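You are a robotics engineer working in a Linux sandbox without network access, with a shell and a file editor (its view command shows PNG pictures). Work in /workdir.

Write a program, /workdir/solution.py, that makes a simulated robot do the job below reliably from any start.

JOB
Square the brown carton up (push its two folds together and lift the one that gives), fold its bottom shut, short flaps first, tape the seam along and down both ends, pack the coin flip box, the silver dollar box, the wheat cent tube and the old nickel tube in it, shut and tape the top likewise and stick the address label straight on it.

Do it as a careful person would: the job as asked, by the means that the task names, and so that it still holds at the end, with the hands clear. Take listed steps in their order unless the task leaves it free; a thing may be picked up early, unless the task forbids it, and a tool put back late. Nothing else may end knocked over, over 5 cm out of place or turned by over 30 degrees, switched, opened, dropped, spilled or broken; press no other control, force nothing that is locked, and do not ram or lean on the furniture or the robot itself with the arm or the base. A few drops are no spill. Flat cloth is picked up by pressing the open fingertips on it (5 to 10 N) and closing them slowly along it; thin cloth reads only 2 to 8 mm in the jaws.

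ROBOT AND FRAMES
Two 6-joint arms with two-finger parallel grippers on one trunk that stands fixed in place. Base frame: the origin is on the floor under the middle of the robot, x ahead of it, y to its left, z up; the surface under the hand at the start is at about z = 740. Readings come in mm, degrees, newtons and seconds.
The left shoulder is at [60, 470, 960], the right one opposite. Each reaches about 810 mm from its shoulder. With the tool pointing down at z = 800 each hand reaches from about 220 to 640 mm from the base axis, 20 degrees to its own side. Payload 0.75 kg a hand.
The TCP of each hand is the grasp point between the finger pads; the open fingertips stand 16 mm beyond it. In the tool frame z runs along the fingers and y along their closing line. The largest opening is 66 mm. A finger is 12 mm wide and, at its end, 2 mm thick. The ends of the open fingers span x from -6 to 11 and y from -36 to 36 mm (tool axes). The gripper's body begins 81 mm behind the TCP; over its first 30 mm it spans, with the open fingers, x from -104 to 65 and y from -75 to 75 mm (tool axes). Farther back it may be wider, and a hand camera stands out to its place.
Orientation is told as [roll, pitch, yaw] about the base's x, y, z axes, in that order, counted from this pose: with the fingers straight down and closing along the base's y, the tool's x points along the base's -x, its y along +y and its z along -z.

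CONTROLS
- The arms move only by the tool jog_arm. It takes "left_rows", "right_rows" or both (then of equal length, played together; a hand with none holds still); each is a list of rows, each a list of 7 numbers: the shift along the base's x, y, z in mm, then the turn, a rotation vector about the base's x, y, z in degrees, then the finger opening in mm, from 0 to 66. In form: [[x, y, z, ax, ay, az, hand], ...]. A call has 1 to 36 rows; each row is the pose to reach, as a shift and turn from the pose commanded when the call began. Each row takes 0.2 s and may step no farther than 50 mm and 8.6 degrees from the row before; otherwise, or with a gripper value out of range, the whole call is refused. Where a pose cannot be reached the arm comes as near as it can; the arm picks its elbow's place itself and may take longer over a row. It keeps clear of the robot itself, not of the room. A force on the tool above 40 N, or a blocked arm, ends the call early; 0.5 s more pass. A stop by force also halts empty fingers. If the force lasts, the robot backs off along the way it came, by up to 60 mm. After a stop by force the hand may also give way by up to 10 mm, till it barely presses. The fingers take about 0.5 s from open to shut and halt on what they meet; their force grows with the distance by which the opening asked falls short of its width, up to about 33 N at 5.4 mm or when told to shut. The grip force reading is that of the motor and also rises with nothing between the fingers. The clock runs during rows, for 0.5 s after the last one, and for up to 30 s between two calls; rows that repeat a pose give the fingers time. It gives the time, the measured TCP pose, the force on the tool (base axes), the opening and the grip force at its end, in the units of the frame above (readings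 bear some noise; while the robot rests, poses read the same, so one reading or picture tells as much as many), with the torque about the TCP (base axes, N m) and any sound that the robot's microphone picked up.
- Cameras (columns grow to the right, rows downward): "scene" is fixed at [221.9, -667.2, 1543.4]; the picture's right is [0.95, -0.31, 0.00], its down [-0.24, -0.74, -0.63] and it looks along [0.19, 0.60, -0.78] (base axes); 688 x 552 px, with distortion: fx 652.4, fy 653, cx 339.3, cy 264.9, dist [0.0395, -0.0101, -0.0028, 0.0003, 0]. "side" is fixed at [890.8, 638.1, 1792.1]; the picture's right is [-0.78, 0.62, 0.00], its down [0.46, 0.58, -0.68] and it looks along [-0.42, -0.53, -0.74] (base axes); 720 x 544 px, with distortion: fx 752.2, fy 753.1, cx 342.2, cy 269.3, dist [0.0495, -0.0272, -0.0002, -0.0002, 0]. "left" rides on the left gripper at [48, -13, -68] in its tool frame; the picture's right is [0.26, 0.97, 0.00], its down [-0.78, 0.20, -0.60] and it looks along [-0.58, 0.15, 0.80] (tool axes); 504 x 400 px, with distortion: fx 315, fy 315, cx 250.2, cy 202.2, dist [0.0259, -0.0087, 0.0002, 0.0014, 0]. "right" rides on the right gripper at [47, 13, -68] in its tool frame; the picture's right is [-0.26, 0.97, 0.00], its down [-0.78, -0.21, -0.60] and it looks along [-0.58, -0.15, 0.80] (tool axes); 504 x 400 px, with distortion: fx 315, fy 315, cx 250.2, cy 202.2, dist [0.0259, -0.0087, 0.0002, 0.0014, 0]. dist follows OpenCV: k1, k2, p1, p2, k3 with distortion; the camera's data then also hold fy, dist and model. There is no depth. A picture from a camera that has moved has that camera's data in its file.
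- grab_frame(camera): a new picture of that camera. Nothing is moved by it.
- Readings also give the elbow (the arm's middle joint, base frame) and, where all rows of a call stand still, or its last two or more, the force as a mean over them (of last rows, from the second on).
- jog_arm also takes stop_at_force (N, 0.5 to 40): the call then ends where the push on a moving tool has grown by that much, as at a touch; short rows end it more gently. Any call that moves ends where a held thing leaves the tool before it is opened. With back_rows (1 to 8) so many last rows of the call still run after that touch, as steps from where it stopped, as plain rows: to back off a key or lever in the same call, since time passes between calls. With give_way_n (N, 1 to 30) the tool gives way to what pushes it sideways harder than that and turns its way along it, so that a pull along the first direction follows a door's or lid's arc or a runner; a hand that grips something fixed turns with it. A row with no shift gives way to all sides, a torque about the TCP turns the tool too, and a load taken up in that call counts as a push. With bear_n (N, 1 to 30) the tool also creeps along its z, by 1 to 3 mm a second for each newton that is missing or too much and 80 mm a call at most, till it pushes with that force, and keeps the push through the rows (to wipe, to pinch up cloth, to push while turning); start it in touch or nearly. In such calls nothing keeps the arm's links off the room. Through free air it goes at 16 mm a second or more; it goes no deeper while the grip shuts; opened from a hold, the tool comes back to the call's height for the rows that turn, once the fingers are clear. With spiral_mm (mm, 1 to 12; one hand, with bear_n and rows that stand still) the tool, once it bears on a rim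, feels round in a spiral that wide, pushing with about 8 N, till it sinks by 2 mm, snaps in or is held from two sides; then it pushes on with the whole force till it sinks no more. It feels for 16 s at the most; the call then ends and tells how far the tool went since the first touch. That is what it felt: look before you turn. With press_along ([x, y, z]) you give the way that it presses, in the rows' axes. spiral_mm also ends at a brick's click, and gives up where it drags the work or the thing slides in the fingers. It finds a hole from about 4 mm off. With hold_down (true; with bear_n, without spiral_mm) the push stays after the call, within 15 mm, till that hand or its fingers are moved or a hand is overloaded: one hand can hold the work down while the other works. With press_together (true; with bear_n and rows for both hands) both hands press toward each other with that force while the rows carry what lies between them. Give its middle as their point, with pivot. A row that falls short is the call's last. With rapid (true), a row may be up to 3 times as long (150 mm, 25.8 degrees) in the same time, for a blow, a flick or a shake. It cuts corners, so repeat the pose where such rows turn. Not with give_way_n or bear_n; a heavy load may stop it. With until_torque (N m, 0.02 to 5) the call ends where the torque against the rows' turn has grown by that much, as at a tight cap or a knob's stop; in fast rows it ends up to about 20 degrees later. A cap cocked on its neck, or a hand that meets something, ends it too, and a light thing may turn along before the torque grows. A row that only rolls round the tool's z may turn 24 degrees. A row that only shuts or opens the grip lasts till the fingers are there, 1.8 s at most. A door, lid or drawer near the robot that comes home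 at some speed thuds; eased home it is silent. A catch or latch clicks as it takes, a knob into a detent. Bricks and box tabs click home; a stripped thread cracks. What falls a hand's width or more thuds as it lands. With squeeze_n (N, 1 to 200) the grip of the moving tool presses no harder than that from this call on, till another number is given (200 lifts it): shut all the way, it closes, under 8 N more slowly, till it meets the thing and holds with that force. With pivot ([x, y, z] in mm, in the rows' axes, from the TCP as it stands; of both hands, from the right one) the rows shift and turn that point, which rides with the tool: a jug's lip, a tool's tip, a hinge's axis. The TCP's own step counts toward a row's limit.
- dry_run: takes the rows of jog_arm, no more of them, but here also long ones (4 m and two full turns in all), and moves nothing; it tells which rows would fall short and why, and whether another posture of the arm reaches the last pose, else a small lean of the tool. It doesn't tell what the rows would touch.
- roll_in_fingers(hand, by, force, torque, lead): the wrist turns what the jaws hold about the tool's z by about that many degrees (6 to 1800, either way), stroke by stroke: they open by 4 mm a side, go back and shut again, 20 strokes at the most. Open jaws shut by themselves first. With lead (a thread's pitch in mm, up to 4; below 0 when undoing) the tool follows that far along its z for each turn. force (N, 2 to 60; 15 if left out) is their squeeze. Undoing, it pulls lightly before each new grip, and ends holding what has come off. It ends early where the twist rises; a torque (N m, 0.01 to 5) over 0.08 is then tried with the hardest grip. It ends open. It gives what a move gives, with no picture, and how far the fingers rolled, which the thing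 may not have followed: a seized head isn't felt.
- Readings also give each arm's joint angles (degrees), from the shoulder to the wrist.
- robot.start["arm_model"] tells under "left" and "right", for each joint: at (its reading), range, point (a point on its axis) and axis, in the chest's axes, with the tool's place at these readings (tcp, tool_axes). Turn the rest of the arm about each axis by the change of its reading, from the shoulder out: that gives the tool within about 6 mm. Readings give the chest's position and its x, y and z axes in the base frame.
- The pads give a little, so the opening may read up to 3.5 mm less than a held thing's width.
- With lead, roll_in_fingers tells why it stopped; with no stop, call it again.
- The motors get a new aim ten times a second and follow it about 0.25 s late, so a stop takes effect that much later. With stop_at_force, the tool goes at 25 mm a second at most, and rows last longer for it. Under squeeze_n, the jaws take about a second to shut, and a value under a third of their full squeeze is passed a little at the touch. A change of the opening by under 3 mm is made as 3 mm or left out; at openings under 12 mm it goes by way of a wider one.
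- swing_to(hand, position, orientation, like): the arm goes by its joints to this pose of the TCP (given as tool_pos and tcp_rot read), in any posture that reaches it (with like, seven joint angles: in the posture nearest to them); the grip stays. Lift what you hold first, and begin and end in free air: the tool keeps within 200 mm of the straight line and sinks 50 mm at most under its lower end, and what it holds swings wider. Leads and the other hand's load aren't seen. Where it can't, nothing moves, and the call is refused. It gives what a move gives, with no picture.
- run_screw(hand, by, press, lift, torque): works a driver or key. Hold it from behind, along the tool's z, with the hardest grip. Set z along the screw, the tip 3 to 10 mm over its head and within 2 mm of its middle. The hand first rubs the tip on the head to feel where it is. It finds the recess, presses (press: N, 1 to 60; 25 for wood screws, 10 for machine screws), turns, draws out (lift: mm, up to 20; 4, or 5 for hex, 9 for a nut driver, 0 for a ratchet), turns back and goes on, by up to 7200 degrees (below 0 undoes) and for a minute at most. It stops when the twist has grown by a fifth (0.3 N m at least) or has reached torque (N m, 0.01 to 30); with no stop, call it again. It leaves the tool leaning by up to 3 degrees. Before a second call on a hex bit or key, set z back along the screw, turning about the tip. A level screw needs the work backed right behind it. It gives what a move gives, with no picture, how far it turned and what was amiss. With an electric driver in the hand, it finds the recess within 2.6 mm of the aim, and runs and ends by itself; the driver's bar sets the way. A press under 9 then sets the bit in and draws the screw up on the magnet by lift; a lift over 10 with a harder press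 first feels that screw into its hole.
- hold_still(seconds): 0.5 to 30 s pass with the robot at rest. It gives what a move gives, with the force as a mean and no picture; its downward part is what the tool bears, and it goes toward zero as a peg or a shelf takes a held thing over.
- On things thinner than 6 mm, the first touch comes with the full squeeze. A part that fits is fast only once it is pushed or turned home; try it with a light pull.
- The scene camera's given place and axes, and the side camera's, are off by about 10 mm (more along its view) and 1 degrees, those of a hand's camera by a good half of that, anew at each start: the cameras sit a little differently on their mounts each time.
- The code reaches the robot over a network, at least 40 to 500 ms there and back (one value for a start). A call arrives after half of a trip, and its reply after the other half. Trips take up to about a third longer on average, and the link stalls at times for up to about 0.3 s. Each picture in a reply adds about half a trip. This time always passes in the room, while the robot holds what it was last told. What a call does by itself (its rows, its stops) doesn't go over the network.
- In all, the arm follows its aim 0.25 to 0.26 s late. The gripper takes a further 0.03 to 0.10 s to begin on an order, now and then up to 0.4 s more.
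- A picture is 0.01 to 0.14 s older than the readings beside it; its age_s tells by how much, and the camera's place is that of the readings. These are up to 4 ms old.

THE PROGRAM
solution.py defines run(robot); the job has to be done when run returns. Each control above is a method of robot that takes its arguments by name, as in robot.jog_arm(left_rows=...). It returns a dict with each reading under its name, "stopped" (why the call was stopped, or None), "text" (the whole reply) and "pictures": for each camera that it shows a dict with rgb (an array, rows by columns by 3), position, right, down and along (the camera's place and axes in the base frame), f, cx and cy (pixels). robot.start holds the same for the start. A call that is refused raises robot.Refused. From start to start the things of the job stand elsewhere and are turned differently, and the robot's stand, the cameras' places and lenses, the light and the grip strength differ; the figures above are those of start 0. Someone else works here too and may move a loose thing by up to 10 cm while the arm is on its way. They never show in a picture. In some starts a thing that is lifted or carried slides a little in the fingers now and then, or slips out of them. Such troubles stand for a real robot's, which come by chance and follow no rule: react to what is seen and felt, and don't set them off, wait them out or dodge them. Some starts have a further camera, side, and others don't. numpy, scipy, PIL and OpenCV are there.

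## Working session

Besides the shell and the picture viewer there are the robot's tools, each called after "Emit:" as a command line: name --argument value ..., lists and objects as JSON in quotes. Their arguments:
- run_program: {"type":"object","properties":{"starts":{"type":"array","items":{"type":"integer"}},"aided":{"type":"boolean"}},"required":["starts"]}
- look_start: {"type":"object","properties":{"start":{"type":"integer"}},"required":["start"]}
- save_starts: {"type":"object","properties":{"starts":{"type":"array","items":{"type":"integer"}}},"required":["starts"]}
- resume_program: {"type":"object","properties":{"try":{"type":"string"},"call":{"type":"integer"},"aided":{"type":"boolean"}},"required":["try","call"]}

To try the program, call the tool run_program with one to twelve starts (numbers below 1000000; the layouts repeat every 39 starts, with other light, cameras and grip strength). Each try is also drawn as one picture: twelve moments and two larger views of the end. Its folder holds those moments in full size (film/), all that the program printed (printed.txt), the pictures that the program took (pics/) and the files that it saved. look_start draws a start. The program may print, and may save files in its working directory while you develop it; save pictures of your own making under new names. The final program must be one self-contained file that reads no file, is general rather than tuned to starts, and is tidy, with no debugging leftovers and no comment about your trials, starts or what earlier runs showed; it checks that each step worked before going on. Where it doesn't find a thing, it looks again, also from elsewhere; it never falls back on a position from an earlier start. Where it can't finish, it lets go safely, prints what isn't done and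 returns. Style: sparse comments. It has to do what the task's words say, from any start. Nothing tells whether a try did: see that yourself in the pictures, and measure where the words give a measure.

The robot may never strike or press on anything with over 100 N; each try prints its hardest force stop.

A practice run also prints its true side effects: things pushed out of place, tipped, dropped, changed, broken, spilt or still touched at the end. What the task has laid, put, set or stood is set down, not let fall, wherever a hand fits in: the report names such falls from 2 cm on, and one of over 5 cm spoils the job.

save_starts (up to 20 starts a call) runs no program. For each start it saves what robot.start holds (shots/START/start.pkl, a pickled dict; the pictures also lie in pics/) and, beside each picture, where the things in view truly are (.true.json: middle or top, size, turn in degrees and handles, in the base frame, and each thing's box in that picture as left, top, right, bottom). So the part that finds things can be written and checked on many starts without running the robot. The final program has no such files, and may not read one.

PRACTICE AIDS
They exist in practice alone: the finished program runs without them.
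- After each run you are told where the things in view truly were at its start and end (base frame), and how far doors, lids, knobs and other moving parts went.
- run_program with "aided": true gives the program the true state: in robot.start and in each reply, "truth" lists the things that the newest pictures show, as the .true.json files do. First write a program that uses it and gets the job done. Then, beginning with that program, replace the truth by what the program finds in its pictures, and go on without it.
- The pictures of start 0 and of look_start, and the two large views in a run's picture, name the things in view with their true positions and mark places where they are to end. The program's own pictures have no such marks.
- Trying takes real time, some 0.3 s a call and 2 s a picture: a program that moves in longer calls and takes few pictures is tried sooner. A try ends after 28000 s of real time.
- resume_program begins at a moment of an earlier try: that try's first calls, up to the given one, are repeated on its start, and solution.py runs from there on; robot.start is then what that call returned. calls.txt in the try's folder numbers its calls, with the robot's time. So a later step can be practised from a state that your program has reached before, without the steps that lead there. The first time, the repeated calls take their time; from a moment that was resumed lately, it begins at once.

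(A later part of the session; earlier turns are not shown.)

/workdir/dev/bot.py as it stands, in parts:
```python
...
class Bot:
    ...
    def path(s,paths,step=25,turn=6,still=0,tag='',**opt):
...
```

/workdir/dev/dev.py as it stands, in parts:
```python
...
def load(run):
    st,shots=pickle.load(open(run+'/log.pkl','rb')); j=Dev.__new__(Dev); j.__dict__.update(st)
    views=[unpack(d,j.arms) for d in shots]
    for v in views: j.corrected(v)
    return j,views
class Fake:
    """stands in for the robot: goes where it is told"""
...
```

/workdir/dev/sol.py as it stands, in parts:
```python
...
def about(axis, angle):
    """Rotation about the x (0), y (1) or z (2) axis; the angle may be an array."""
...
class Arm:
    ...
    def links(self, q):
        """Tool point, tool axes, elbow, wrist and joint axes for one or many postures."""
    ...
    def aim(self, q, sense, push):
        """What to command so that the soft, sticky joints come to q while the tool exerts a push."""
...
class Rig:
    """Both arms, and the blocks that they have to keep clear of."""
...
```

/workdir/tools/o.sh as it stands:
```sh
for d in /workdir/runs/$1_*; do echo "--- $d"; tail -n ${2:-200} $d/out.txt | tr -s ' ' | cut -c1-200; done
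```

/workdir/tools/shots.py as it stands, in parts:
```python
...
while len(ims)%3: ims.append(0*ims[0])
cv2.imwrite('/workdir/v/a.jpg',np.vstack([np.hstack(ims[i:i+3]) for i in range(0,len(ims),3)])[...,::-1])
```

```bash
cd /workdir; sh tools/o.sh 084 70
```

```text
--- /workdir/runs/084_start2
 tape [-1. 0. 1. 1.]
#296 r [ 406. -578.3 904.9] w65.8 F[ 0.4 -0.5 1.6] ([499.0, -144.0, 864.0], 118.0, 90) rb90 r88 bb90 fb90 b92 lb90 rt1 ft-0
#298 r [ 401.8 -584.9 898.6] w65.8 F[0.6 0.9 1.1] ([499.0, -144.0, 864.0], 118.0, 90) rb90 r88 bb90 fb90 b92 lb90 rt1 ft-0
#300 r [ 400.7 -584.9 897.7] w49.8 F[ 0.2 -1. 0.8] ([499.0, -144.0, 864.0], 118.0, 90) rb90 r88 bb90 fb90 b92 lb90 rt1 ft-0
#304 gun [ 348.3 -592.7 7.2] m37 err [-3.7 0.3 0.2] 
#305 r [ 400.5 -585.9 769.4] w49.8 F[1.2 0.1 1. ] ([499.0, -144.0, 864.0], 118.0, 90) rb90 r88 bb90 fb90 b92 lb90 rt1 ft-0
#307 r [ 398.4 -585.4 767.8] w21.8 F[-1.4 -1. 2.5] ([499.0, -144.0, 864.0], 118.0, 90) rb90 r88 bb90 fb90 b92 lb90 rt1 ft-0
 grip r 21.8 11.1N #309 r [ 464.3 -578. 887.8] w21.8 F[-4.9 1.7 -2.5] ([499.0, -144.0, 864.0], 118.0, 90) rb90 r88 bb90 fb90 b92 lb90 rt1 ft-0
#311 r [ 465.1 -578.3 888.5] w21.8 F[-4.6 0.7 -2.2] ([499.0, -144.0, 864.0], 118.0, 90) rb90 r88 bb90 fb90 b92 lb90 rt1 ft-0
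 grip r 21.8 20.5N #313 r [ 463.9 -577.6 945.6] w21.8 F[ 1.7 -0.7 -6.6] ([499.0, -144.0, 864.0], 118.0, 90) rb90 r88 bb90 fb90 b92 lb90 rt1 ft-0
#315 r [ 382.1 -555.9 1002.5] w21.8 F[ 5.7 -1.6 -4.8] ([499.0, -144.0, 864.0], 118.0, 90) rb90 r88 bb90 fb90 b92 lb90 rt1 ft-0
 gun in hand [-6.4 49. ] 17.635761
 true gun {'n': 320, 'centre': [565.0, -428.0, 1042.0], 'yaw': 100.0, 'tilt': 98, 'handles': [[568.0, -470.0, 1128.0]]} 320
 heard 5 0
 heard 9 0
 heard 9 1
#337 gun [ 350. -593.3 7.8] m40 err [-3. 0.7 0.8] 
#344 box [ 424.9 -176.9 118.4 93.7 90. 90. 90. 90. ] m35 true l90(2,-5,0) r90(5,-4,0) n90(4,-2,0) f90(2,-6,0)
 tape [19. 9. 8. 5.]
 tape [91. 87. 87. 87. 88. 87. 88. 87. 87. 86. 86. 86. 87. 86. 86. 85. 87. 88. 86. 87. 89.]
 tape [55. 54. 52. 52.]
#348 r [ 406.3 -579.5 905.5] w65.8 F[ 1. -0.7 2.8] ([499.0, -144.0, 864.0], 118.0, 90) rb90 r88 bb90 fb90 b92 lb90 rt1 ft-0
#350 r [ 402.9 -585.3 898.6] w65.8 F[ 0. -1.6 2.2] ([499.0, -144.0, 864.0], 118.0, 90) rb90 r88 bb90 fb90 b92 lb90 rt1 ft-0
#352 r [ 402.2 -585.4 897.9] w49.8 F[1.3 0.2 1.3] ([499.0, -144.0, 864.0], 118.0, 90) rb90 r88 bb90 fb90 b92 lb90 rt1 ft-0
#356 gun [ 348.4 -593.4 7.3] m37 err [-4.6 0.6 0.3] 
#357 r [ 400.5 -586. 769.7] w49.8 F[ 0.3 -0.4 1.1] ([499.0, -144.0, 864.0], 118.0, 90) rb90 r88 bb90 fb90 b92 lb90 rt1 ft-0
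#359 r [ 400.4 -586.3 768.8] w21.8 F[ 1.4 -1.7 6.8] ([499.0, -144.0, 864.0], 118.0, 90) rb90 r88 bb90 fb90 b92 lb90 rt1 ft-0
 grip r 21.8 10.5N #361 r [ 464.7 -578.9 889. ] w21.8 F[-4.8 1.2 -3.9] ([499.0, -144.0, 864.0], 118.0, 90) rb90 r88 bb90 fb90 b92 lb90 rt1 ft-0
#363 r [ 464.9 -578.5 889. ] w21.8 F[-0.8 -0.2 -0.7] ([499.0, -144.0, 864.0], 118.0, 90) rb90 r88 bb90 fb90 b92 lb90 rt1 ft-0
 grip r 21.8 20.8N #365 r [ 464.1 -578.6 945.8] w21.8 F[ 1.2 0.1 -6.9] ([499.0, -144.0, 864.0], 118.0, 90) rb90 r88 bb90 fb90 b92 lb90 rt1 ft-0
#367 r [ 382.1 -556.5 1002.4] w21.8 F[ 5.5 -1.1 -4. ] ([499.0, -144.0, 864.0], 118.0, 90) rb90 r88 bb90 fb90 b92 lb90 rt1 ft-0
 gun in hand [-10.6 50.5] 18.526667
 true gun {'n': 372, 'centre': [569.0, -427.0, 1043.0], 'yaw': 100.0, 'tilt': 99, 'handles': [[571.0, -469.0, 1128.0]]} 372
 heard 4 0
 heard 8 0
 heard 8 1
#389 gun [ 349.6 -591.9 7. ] m39 err [-3.4 1.1 0. ] 
#396 box [ 424.8 -176.9 118.4 93.6 90. 90. 90. 90. ] m35 true l90(2,-5,0) r90(5,-4,0) n90(4,-2,0) f90(2,-6,0)
 tape [17. 7. 9. 4.]
 tape [92. 87. 86. 86. 85. 87. 87. 87. 87. 86. 86. 86. 88. 87. 87. 87. 87. 86. 88. 86. 87.]
 tape [55. 53. 54. 54.]
#400 r [ 409.8 -572.9 911.4] w65.8 F[-0.1 -0.3 2.3] ([499.0, -144.0, 864.0], 118.0, 90) rb90 r88 bb90 fb90 b92 lb90 rt1 ft-0
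#402 r [ 402.4 -584.8 899.3] w65.8 F[ 0.2 -0.2 1.8] ([499.0, -144.0, 864.0], 118.0, 90) rb90 r88 bb90 fb90 b92 lb90 rt1 ft-0
#404 r [ 401.7 -585.5 898.1] w49.8 F[-0.5 1. 1.4] ([499.0, -144.0, 864.0], 118.0, 90) rb90 r88 bb90 fb90 b92 lb90 rt1 ft-0
#408 gun [ 349.9 -592.4 7.3] m37 err [-3.1 0.6 0.3] 
#409 r [ 401.8 -585.9 770.4] w49.8 F[ 0.9 -0.1 1.5] ([499.0, -144.0, 864.0], 118.0, 90) rb90 r88 bb90 fb90 b92 lb90 rt1 ft-0
#411 r [ 401. -585.6 769. ] w21.8 F[ 0.8 -0.8 2.8] ([499.0, -144.0, 864.0], 118.0, 90) rb90 r88 bb90 fb90 b92 lb90 rt1 ft-0
 grip r 21.8 10.8N #413 r [ 466.5 -578.4 888.3] w21.8 F[-4.7 0.9 -2.6] ([499.0, -144.0, 864.0], 118.0, 90) rb90 r88 bb90 fb90 b92 lb90 rt1 ft-0
#415 r [ 466.7 -577.5 888.3] w21.8 F[-1.4 0.9 -0.6] ([499.0, -144.0, 864.0], 118.0, 90) rb90 r88 bb90 fb90 b92 lb90 rt1 ft-0
 grip r 21.8 20.7N #417 r [ 466.9 -577.3 945.9] w21.8 F[ 1. -1. -7.1] ([499.0, -144.0, 864.0], 118.0, 90) rb90 r88 bb90 fb90 b92 lb90 rt1 ft-0
#419 r [ 382.6 -556.5 1002.9] w21.8 F[ 5.5 -1.4 -4.9] ([499.0, -144.0, 864.0], 118.0, 90) rb90 r88 bb90 fb90 b92 lb90 rt1 ft-0
 gun in hand [-5.2 48.8] 18.352942
 true gun {'n': 424, 'centre': [569.0, -428.0, 1043.0], 'yaw': 101.0, 'tilt': 98, 'handles': [[573.0, -469.0, 1129.0]]} 424
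 heard 5 0
 heard 9 0
 heard 9 1
#441 gun [ 349.1 -592.2 7.7] m39 err [-2.9 0.8 0.7] 
#448 box [ 424.8 -176.8 118.3 93.6 90. 90. 90. 90. ] m34 true l90(2,-5,0) r90(5,-4,0) n90(5,-2,0) f90(2,-6,0)
 tape [18. 7. 5. 5.]
 tape [92. 88. 88. 87. 89. 87. 88. 87. 87. 88. 87. 85. 87. 86. 86. 87. 86. 86. 87. 86. 87.]
 tape [54. 53. 53. 53.]
Traceback (most recent call last):
 File "/workdir/dev/dev.py", line 74, in go
 t0=time.time(); step(); s.save(str(i)); say(f'== {i} {step.__name__} done, real {time.time()-t0:.0f}')
 ~~~~~~^^^^^^^^
 File "/workdir/dev/dev.py", line 79, in save
 pickle.dump(s.state(),open(f'st_{name}.pkl','wb')); say('SAVED',name,'call',s.n,'t',s.t,end=' ')
 ~~~~~~~~~~~^^^^^^^^^^^^^^^^^^^^^^^^^^^^^^^^^^^^^^^
AttributeError: Can't get local object 'run.<locals>.tg'
```

```bash
cd /workdir; grep -v "^#[0-9]* r \[" runs/084_start2/out.txt | sed 's/#[0-9]* r \[.*//' | tr -s ' ' | cut -c1-190 | head -45; python3 - <<'E'
import glob,os
print([os.path.basename(f) for f in sorted(glob.glob('runs/084_start2/pics/*'))][-24:])
E
```

```text
#125 box [ 414.9 -139.4 116.8 106.3 -1.4 19. 1.4 -6.5] m23 true l0(-1,-8,0) r18(3,-6,0) n0(1,-5,0) f-3(1,-9,0)
 grip r 2.6 21.0N #137 box [ 424.9 -168.3 121.9 104.4 -0.9 17.2 0.6 -6.2] m23 true l0(1,-7,0) r18(5,-5,0) n1(3,-4,0) f-2(2,-7,0)
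 grip l 2.6 21.0N grip r 2.8 21.0N #156 box [ 404.2 -157.5 116.2 94.2 2.5 60.6 -0.1 -3.7] m28 true l3(0,-7,0) r61(4,-4,0) n0(2,-4,0) f-1(2,-7,0)
 grip r 2.6 21.1N #168 box [ 425.8 -172.2 121.2 93.5 2.6 60.4 0.1 -5. ] m29 true l3(1,-6,0) r61(4,-6,0) n-1(3,-3,0) f-1(3,-7,0)
 grip r 2.6 20.9N #179 box [ 425.8 -170.7 119.5 92.4 61.5 60.2 -1. -3.8] m30 true l63(0,-5,0) r61(5,-5,0) n-1(2,-3,0) f-1(2,-7,0)
#183 STOP stopped in row 8 (right hand): the held thing left the tool; the commanded pose is now the measured one
#189 box [ 431.5 -179.2 120.1 92.1 60.9 87.3 -2. -4.8] m31 true l63(1,-6,0) r88(5,-6,0) n-1(3,-4,0) f-1(3,-8,0)
#199 box [ 428.7 -174.3 119.7 92.8 98.7 83.7 -1.1 -4.2] m31 true l100(1,-6,0) r84(4,-5,0) n-1(3,-4,0) f-1(2,-8,0)
 grip l 2.6 21.2N grip l 2.6 21.0N #224 box [ 423.5 -178.1 119. 92.8 93.2 90.6 90.3 88.9] m26 true l90(1,-7,0) r90(4,-4,0) n90(2,-3,0) f90(3,-8,0)
#231 gun [ 340.8 -593.9 7.9] m40 err [-3.2 1.1 -0.1] 
 TROUBLE present_gun the tape gun has been moved
#236 ([499.0, -144.0, 864.0], 118.0, 90) rb90 r88 fb90 bb90 b92 lb90 rt1 ft-1 bt2
#252 gun [ 342.5 -594.1 8.4] m37 err [-1.5 0.9 0.4] 
 grip r 21.8 10.2N 
 grip r 21.8 20.6N 
 gun in hand [-9.7 50.1] 16.794703
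 true gun {'n': 268, 'centre': [570.0, -427.0, 1043.0], 'yaw': 100.0, 'tilt': 99, 'handles': [[573.0, -469.0, 1129.0]]} 268
 heard 5 0
 heard 9 0
 heard 9 1
#285 gun [ 349.6 -592.4 7.4] m39 err [-2.4 0.6 0.4] 
#292 box [ 424.5 -176.9 118.2 93.9 90. 90. 90. 90. ] m34 true l90(1,-4,0) r90(4,-4,0) n90(5,-3,0) f90(1,-6,0)
 tape [12. 5. 9. 7.]
 tape [92. 87. 87. 87. 86. 88. 88. 88. 86. 86. 86. 87. 87. 85. 85. 84. 86. 86. 86. 86. 86.]
 tape [-1. 0. 1. 1.]
#304 gun [ 348.3 -592.7 7.2] m37 err [-3.7 0.3 0.2] 
 grip r 21.8 11.1N 
 grip r 21.8 20.5N 
 gun in hand [-6.4 49. ] 17.635761
 true gun {'n': 320, 'centre': [565.0, -428.0, 1042.0], 'yaw': 100.0, 'tilt': 98, 'handles': [[568.0, -470.0, 1128.0]]} 320
 heard 5 0
 heard 9 0
 heard 9 1
#337 gun [ 350. -593.3 7.8] m40 err [-3. 0.7 0.8] 
#344 box [ 424.9 -176.9 118.4 93.7 90. 90. 90. 90. ] m35 true l90(2,-5,0) r90(5,-4,0) n90(4,-2,0) f90(2,-6,0)
 tape [19. 9. 8. 5.]
 tape [91. 87. 87. 87. 88. 87. 88. 87. 87. 86. 86. 86. 87. 86. 86. 85. 87. 88. 86. 87. 89.]
 tape [55. 54. 52. 52.]
#356 gun [ 348.4 -593.4 7.3] m37 err [-4.6 0.6 0.3] 
 grip r 21.8 10.5N 
 grip r 21.8 20.8N 
 gun in hand [-10.6 50.5] 18.526667
 true gun {'n': 372, 'centre': [569.0, -427.0, 1043.0], 'yaw': 100.0, 'tilt': 99, 'handles': [[571.0, -469.0, 1128.0]]} 372
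 heard 4 0
 heard 8 0
['456_scene.json', '456_scene.png', '458_scene.json', '458_scene.png', '460_scene.json', '460_scene.png', '463_left.json', '463_left.png', '464_scene.json', '464_scene.png', '480_right.json', '480_right.png', '481_scene.json', '481_scene.png', '482_side.json', '482_side.png', '484_left.json', '484_left.png', '487_right.json', '487_right.png', '488_scene.json', '488_scene.png', '489_side.json', '489_side.png']
```

View /workdir/runs/084_start2/film.png

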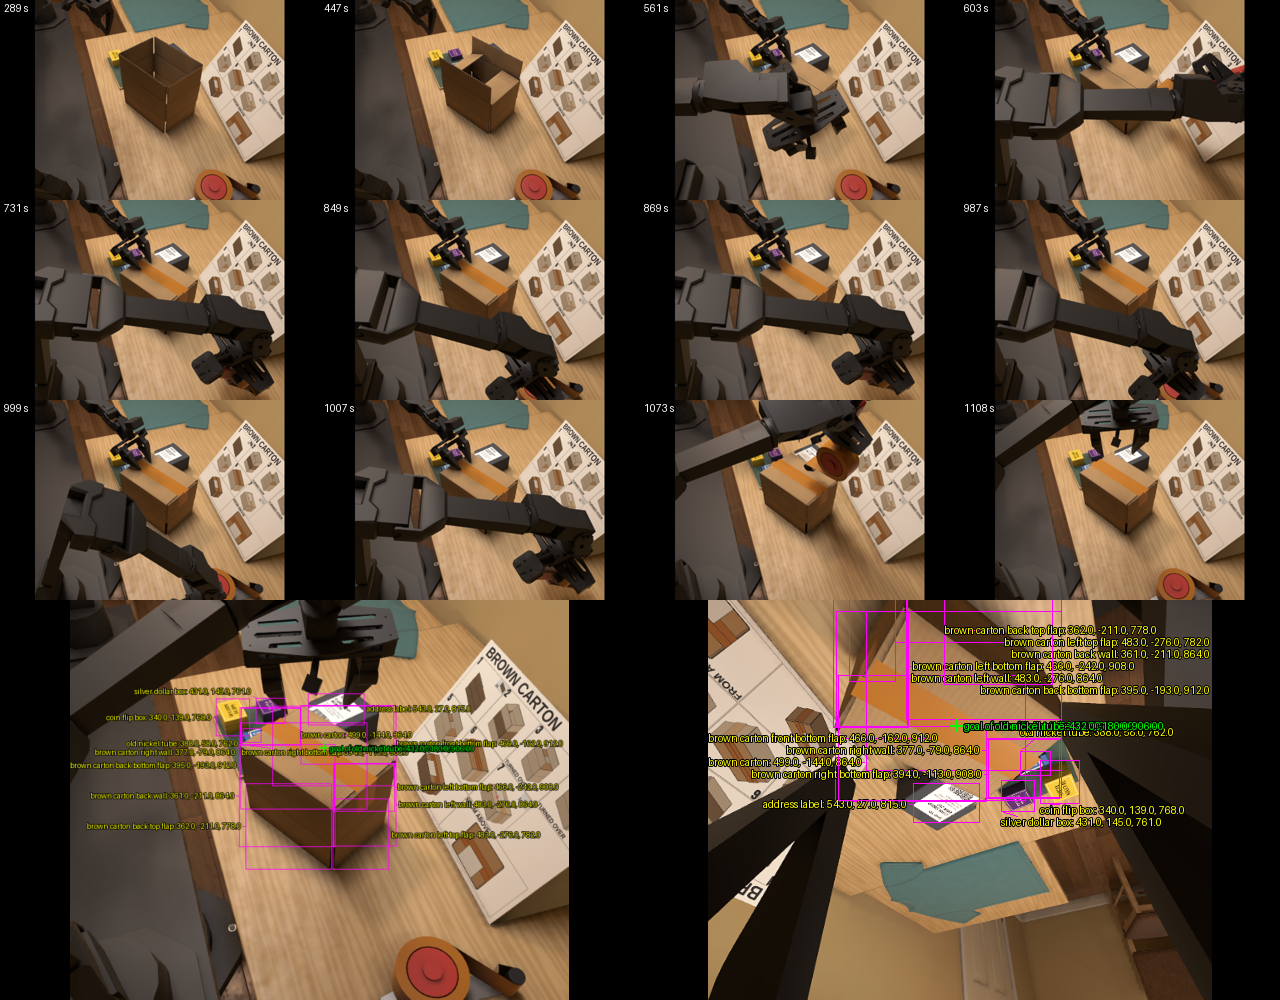

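```bash
cd /workdir && ls runs/084_start2/pics/*.png | sed 's/.*\///' | tr '\n' ' ' | cut -c1-2500; cat > tools/pm.py <<'E'
"""pm.py run name[:x,y,w] ...: montage of a run's own pictures"""
import sys,glob,cv2,numpy as np
ims=[]
for arg in sys.argv[1:]:
    if 'start' in arg: run=arg; continue
    n,*crop=arg.split(':'); f=glob.glob(f'/workdir/runs/{run}/pics/{n}*.png')[0]; im=cv2.imread(f)
    if crop: x,y,w=map(int,crop[0].split(',')); im=im[y:y+w*4//5,x:x+w]
    im=cv2.resize(im,(500,400),interpolation=cv2.INTER_CUBIC); cv2.putText(im,f.split('/')[-1][:-4],(4,14),0,.5,(0,255,255),1); ims.append(im)
while len(ims)%3: ims.append(0*ims[0])
cv2.imwrite('/workdir/v/a.jpg',np.vstack([np.hstack(ims[i:i+3]) for i in range(0,len(ims),3)]))
E
```

```text
149_side.png 152_left.png 153_right.png 154_scene.png 155_side.png 163_left.png 166_right.png 167_scene.png 168_side.png 185_left.png 187_right.png 188_scene.png 189_side.png 197_left.png 200_right.png 201_scene.png 202_side.png 209_left.png 212_right.png 213_scene.png 214_side.png 220_left.png 222_right.png 223_scene.png 224_side.png 230_left.png 232_right.png 233_scene.png 234_side.png 257_right.png 259_right.png 260_scene.png 261_side.png 263_scene.png 265_scene.png 266_right.png 267_scene.png 268_side.png 270_scene.png 272_scene.png 274_scene.png 276_scene.png 278_scene.png 280_scene.png 282_scene.png 284_scene.png 286_scene.png 287_right.png 288_scene.png 289_side.png 291_scene.png 293_scene.png 295_scene.png 297_scene.png 299_scene.png 301_scene.png 304_left.png 305_scene.png 321_right.png 322_scene.png 323_side.png 325_left.png 328_right.png 329_scene.png 330_side.png 335_scene.png 337_scene.png 339_scene.png 340_right.png 341_scene.png 342_side.png 344_scene.png 346_scene.png 348_scene.png 350_scene.png 352_scene.png 354_scene.png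 357_left.png 358_scene.png 374_right.png 375_scene.png 376_side.png 378_left.png 381_right.png 382_scene.png 383_side.png 388_scene.png 390_scene.png 392_scene.png 393_right.png 394_scene.png 395_side.png 397_scene.png 399_scene.png 401_scene.png 403_scene.png 405_scene.png 407_scene.png 410_left.png 411_scene.png 427_right.png 428_scene.png 429_side.png 431_left.png 434_right.png 435_scene.png 436_side.png 441_scene.png 443_scene.png 445_scene.png 446_right.png 447_scene.png 448_side.png 450_scene.png 452_scene.png 454_scene.png 456_scene.png 458_scene.png 460_scene.png 463_left.png 464_scene.png 480_right.png 481_scene.png 482_side.png 484_left.png 487_right.png 488_scene.png 489_side.png 
```

```bash
cd /workdir && python3 tools/pm.py 084_start2 325 328 329:200,100,330 378 381 487 304 357 297
```

```text
(no output)
```

View /workdir/v/a.jpg

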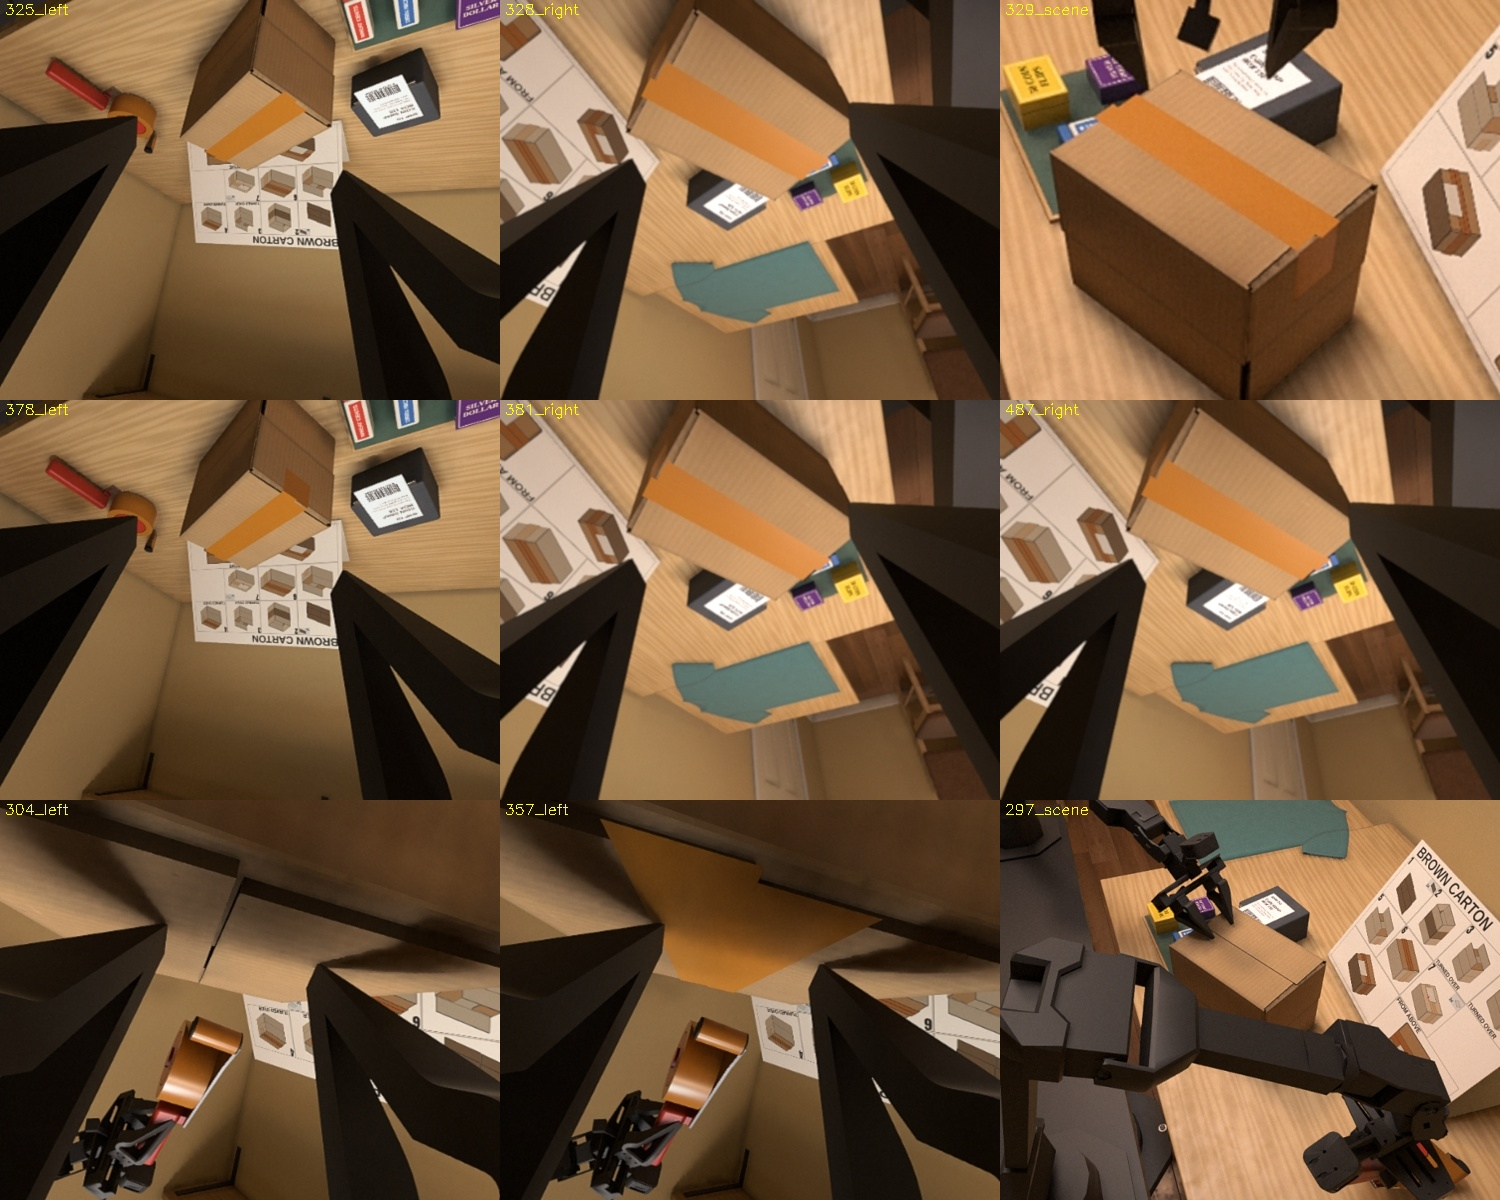

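```bash
cd /workdir && cat > tools/rests.py <<'E'
"""rests.py run n0 n1: wanted pose, push and error at the end of each move"""
import sys,pickle; sys.path.insert(0,'/workdir/dev')
import os; os.chdir('/tmp')
from dev import *
A=Rig(Fake(0)); f=open(f'/workdir/runs/{sys.argv[1]}/rests.pkl','rb'); az=float(sys.argv[4]) if sys.argv[4:] else 0
while 1:
    try: d=pickle.load(f)
    except EOFError: break
    if int(sys.argv[2])<=d['n']<=int(sys.argv[3]):
        a=getattr(A,d['arm']); T=about(2,az)
        print(d['n'],d['arm'][0],'rows',d['rows'],a.links(d['goal'])[0],'push',d['push'][:3]@T,'err',d['err']@T,'dq',d['read']+d['offset']-d['goal'],'free',(a.links(d['goal']+a.aim(d['goal'],0,d['push'])-a.aim(d['goal'],0,0*d['push']))[0]-a.links(d['goal'])[0])@T)
E
for r in "268 282" "320 334" "372 386"; do python3 tools/rests.py 084_start2 $r 118.3 | tr -s ' '; echo; done; python3 - <<'E'
import cv2,numpy as np
im=cv2.imread('/workdir/runs/084_start2/pics/329_scene.png')[...,::-1].astype(float)
def at(x,y): x=int(200+x*330/500); y=int(100+y*330/500); return im[y-2:y+3,x-2:x+3].mean((0,1)).round(1)
print('tape',at(315,262),at(310,275),'wall',at(278,300),at(350,235),at(315,310),'top',at(200,150),at(150,190))
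E
```

```text
269 r rows 6 [ 552.3 -437.5 1012. ] push [0. 0. 3.8] err [0. 0.3 0.9] dq [-0.1 0. -0.1 -0. 0.3 -0.4] free [ 0.1 -1.4 5.9]
271 r rows 57 [ 448. -249.5 1095.1] push [ 1. 0. -2.2] err [ 0.9 -0.3 -4.1] dq [0. 0.4 0.1 0.2 0.1 0.7] free [ 2.2 0.7 -3.8]
272 l rows 25 [448.6 -87.6 928.9] push [ 0. 0. -18.] err [-0.2 -0.9 0.3] dq [ 0.1 -0.3 0.7 -0.6 -0.6 0.5] free [ 9.2 -0.8 -44. ]
275 r rows 77 [ 284.2 45.8 1006. ] push [-7. -0.1 3.8] err [-12.1 -7.6 1.8] dq [-1.3 -0.2 0.5 -0.7 0.2 1.5] free [-22.3 -14.4 6.7]
276 r rows 13 [ 303.9 10.3 1047.1] push [0. 0. 3.8] err [0.7 0.7 1.3] dq [ 0.2 -0. -0.1 -0.3 0.2 0.6] free [-0.8 -1.1 6.5]
277 r rows 33 [ 486.8 -319.5 1171.1] push [0. 0. 3.8] err [ 0.3 0.9 -0. ] dq [ 0.1 -0.3 0.5 -0.1 -0.4 -0.1] free [0.9 0.1 5.9]
278 l rows 9 [438.9 -70.1 988.9] push [0. 0. 0.] err [ 0.2 -0.1 -1. ] dq [-0. -0.2 0.7 -0.2 -0.5 0.4] free [0. 0. 0.]
279 r rows 10 [ 382.1 -556.3 1006.2] push [0. 0. 0.] err [ 0.2 -0.1 -2.9] dq [ 0. 0.2 0.4 0. -0.4 0. ] free [-0. -0. 0.]
280 r rows 23 [ 457.5 -577.6 948.3] push [0. 0. 0.] err [ 0.1 1.6 -3.5] dq [-0.1 0.3 0.2 -0.1 -0. -0.1] free [0. 0. 0.]
281 r rows 16 [ 393.3 -586.5 769. ] push [0. 0. 2.7] err [-0.6 -1.9 1.7] dq [ 0.3 -0.3 0. -0.3 -0.3 0.8] free [-1. -1. 1.5]
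282 r rows 9 [ 393.3 -586.5 899. ] push [0. 0. 0.] err [-0.3 0.2 -0.7] dq [ 0.1 0.2 -0.1 -0.3 0.1 -0.2] free [-0. -0. 0.]

321 r rows 6 [ 549. -436.4 1009.3] push [0. 0. 3.8] err [ 0.5 -0.2 0.7] dq [ 0.1 -0.2 0.2 0.1 -0.2 -0.6] free [-0. -1.4 5.8]
323 r rows 57 [ 447.7 -247.6 1092. ] push [ 1. -0. -2.2] err [ 1.2 0.1 -2. ] dq [ 0.2 0.1 0.1 -0. -0. 1.4] free [ 2.2 0.7 -3.8]
324 l rows 25 [445.2 -76.2 928.9] push [ 0. 0. -18.] err [-0.3 -1.5 0.4] dq [ 0.1 -0.2 0.4 -0.3 -0.5 -0.1] free [ 9.4 -0.6 -42.7]
327 r rows 77 [ 289.9 46.5 1004.1] push [-7. 0. 3.8] err [-11.3 -6.8 1.1] dq [-1.2 -0.1 0.3 -0.4 0.3 1.7] free [-22.5 -14.2 6.7]
328 r rows 13 [ 308.6 11.5 1044.4] push [0. 0. 3.8] err [1. 0.4 2.3] dq [ 0.1 -0. -0.4 -0.1 0.2 0.4] free [-0.7 -1.1 6.6]
329 r rows 33 [ 485.5 -318.1 1168. ] push [0. 0. 3.8] err [-0.7 -0.1 0.2] dq [-0.1 0. -0.1 0. 0. -0.3] free [0.8 0.1 6. ]
330 l rows 9 [435.8 -58.6 988.9] push [0. 0. 0.] err [-0.2 0.5 -1. ] dq [-0.1 0.1 -0.1 0.2 0. -0.2] free [ 0. -0. 0.]
331 r rows 11 [ 382.1 -556.3 1006.2] push [0. 0. 0.] err [ 0.5 -0.3 -2.8] dq [ 0.1 0.2 0.3 -0.1 -0.4 0. ] free [-0. -0. 0.]
332 r rows 23 [ 457.5 -577.6 948.3] push [0. 0. 0.] err [ 1.1 2. -3.6] dq [-0. 0.2 0.4 -0.1 0.1 -0.2] free [0. 0. 0.]
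333 r rows 16 [ 393.3 -586.5 769. ] push [0. 0. 2.7] err [-0.7 -1.7 2.3] dq [ 0.3 -0.4 -0. -0.4 -0.1 0.8] free [-1. -1. 1.5]
334 r rows 9 [ 393.3 -586.5 899. ] push [0. 0. 0.] err [0.3 1.1 0.2] dq [ 0. -0. 0. -0.3 0.2 -0.2] free [-0. -0. 0.]

373 r rows 6 [ 551.1 -438.2 1012.7] push [0. 0. 3.8] err [0.7 0.2 0.3] dq [ 0. -0.1 0.2 0.2 -0. -0.8] free [ 0.1 -1.4 5.9]
375 r rows 57 [ 448.7 -248.9 1095.9] push [ 1. 0. -2.2] err [ 1.1 0.3 -3.9] dq [ 0.1 0.3 0.1 -0.1 0.2 0.7] free [ 2.2 0.7 -3.8]
376 l rows 25 [445.2 -76.1 928.9] push [ 0. 0. -18.] err [-0.5 -1.1 0.4] dq [ 0.1 -0.1 0.1 -0.2 -0.3 -0. ] free [ 9.4 -0.6 -42.7]
379 r rows 77 [ 287.5 49. 1006.5] push [-7. -0. 3.8] err [-12. -8.2 -0.3] dq [-1.4 0.1 0.2 -0.6 0.3 1.3] free [-22.5 -14.4 6.8]
380 r rows 13 [ 306.9 13.2 1047.9] push [0. 0. 3.8] err [1. 0.4 2. ] dq [ 0.2 0. -0.3 -0.3 0.2 0.6] free [-0.9 -1. 6.6]
381 r rows 33 [ 486.7 -319.3 1171.9] push [0. 0. 3.8] err [ 0.4 -0.5 0.1] dq [ 0.2 -0.1 0.1 -0.4 -0.4 -0.1] free [0.9 0.1 5.9]
382 l rows 9 [435.7 -58.5 988.9] push [0. 0. 0.] err [ 0.2 1.5 -0.6] dq [-0.2 -0.1 0.2 0.2 -0.1 -0.3] free [0. 0. 0.]
383 r rows 10 [ 382.1 -556.3 1006.2] push [0. 0. 0.] err [ 0.4 -1. -2.4] dq [ 0.1 0.3 0.2 0.2 -0.3 0.1] free [-0. -0. 0.]
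384 r rows 23 [ 457.5 -577.6 948.3] push [0. 0. 0.] err [ 1. 1.6 -2.6] dq [ 0.1 0.1 0.3 -0.2 0.1 -0.1] free [0. 0. 0.]
385 r rows 16 [ 393.3 -586.5 769. ] push [0. 0. 2.7] err [-0.5 -2.5 2.8] dq [ 0.4 -0.4 -0.1 -0.4 0.1 1.1] free [-1. -1. 1.5]
386 r rows 9 [ 393.3 -586.5 899. ] push [0. 0. 0.] err [0.5 0.6 0.2] dq [ 0.1 -0. -0. -0.3 0.3 -0.1] free [-0. -0. 0.]

tape [116.4  65.5  31.8] [114.5  63.2  29. ] wall [87.6 52.  23.5] [96.  58.  28.6] [93.5 55.8 26.6] top [212.4 124.8  49.2] [197.8 143.3  94.9]
```

```bash
cd /workdir && cat > tools/track.py <<'E'
"""track.py run: when did the loose things move"""
import sys,pickle; sys.path.insert(0,'/workdir/dev')
import os; os.chdir('/tmp')
from dev import *
S=pickle.load(open(f'/workdir/runs/{sys.argv[1]}/log.pkl','rb'))[1]; last={}
for d in S:
    for t in d['truth'] or []:
        k=t['name']
        if 'carton' in k and 'leaflet' not in k or 'centre' not in t: continue
        v=np.r_[t['centre'],t.get('yaw',0),t.get('tilt',0)]
        if k in last and abs(v-last[k][1]).max()>2.5: print(k,last[k][0],'->',d['n'],last[k][1],v)
        last[k]=d['n'],v
E
python3 tools/track.py 082_start2; grep gun runs/082_start2/out.txt; sed -n '140,150p' runs/084_start2/calls.txt; python3 tools/rests.py 084_start2 220 236 0 | cut -c1-110| tr -s ' '
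```

```text
red tape gun 76 -> 86 [ 436. -543.  769.   16.    0.] [ 435. -565.  769.    8.    0.]
#56 gun [ 346.6 -581.1   15.9] m42 err [-4.4  4.9 -0.1] 
140 349.2 s jog_arm
141 351.4 s jog_arm
142 353.0 s jog_arm
143 357.0 s jog_arm
144 358.4 s jog_arm
145 360.2 s jog_arm
146 361.8 s jog_arm
147 363.8 s jog_arm
148 371.8 s jog_arm
149 373.0 s jog_arm
150 375.6 s jog_arm
221 r rows 9 [ 270.4 -195.8 1154.6] push [0. 0. 0.] err [2.8 1.5 9.6] dq [ 0.2 0.3 -2. -0.8 0.6 -0.4] free 
226 r rows 27 [ 397.5 -566.6 899. ] push [0. 0. 0.] err [2.7 0.9 9.4] dq [ 0.7 0.2 -2.4 -0.8 3.4 0.7] free
228 r rows 1 [ 397.5 -566.6 899. ] push [0. 0. 0.] err [2.2 1.3 8.2] dq [ 0.7 0.2 -2.1 -0.8 3.1 1.2] free 
233 r rows 1 [ 397.5 -566.6 899. ] push [0. 0. 0.] err [1.7 1.4 7.4] dq [ 0.7 0.3 -2. -0.8 3.1 1.1] free 
235 r rows 4 [ 397.5 -566.6 989. ] push [0. 0. 0.] err [4. 1.5 8.8] dq [ 0.7 1. -3. -0.5 3.1 1.2] free 
```

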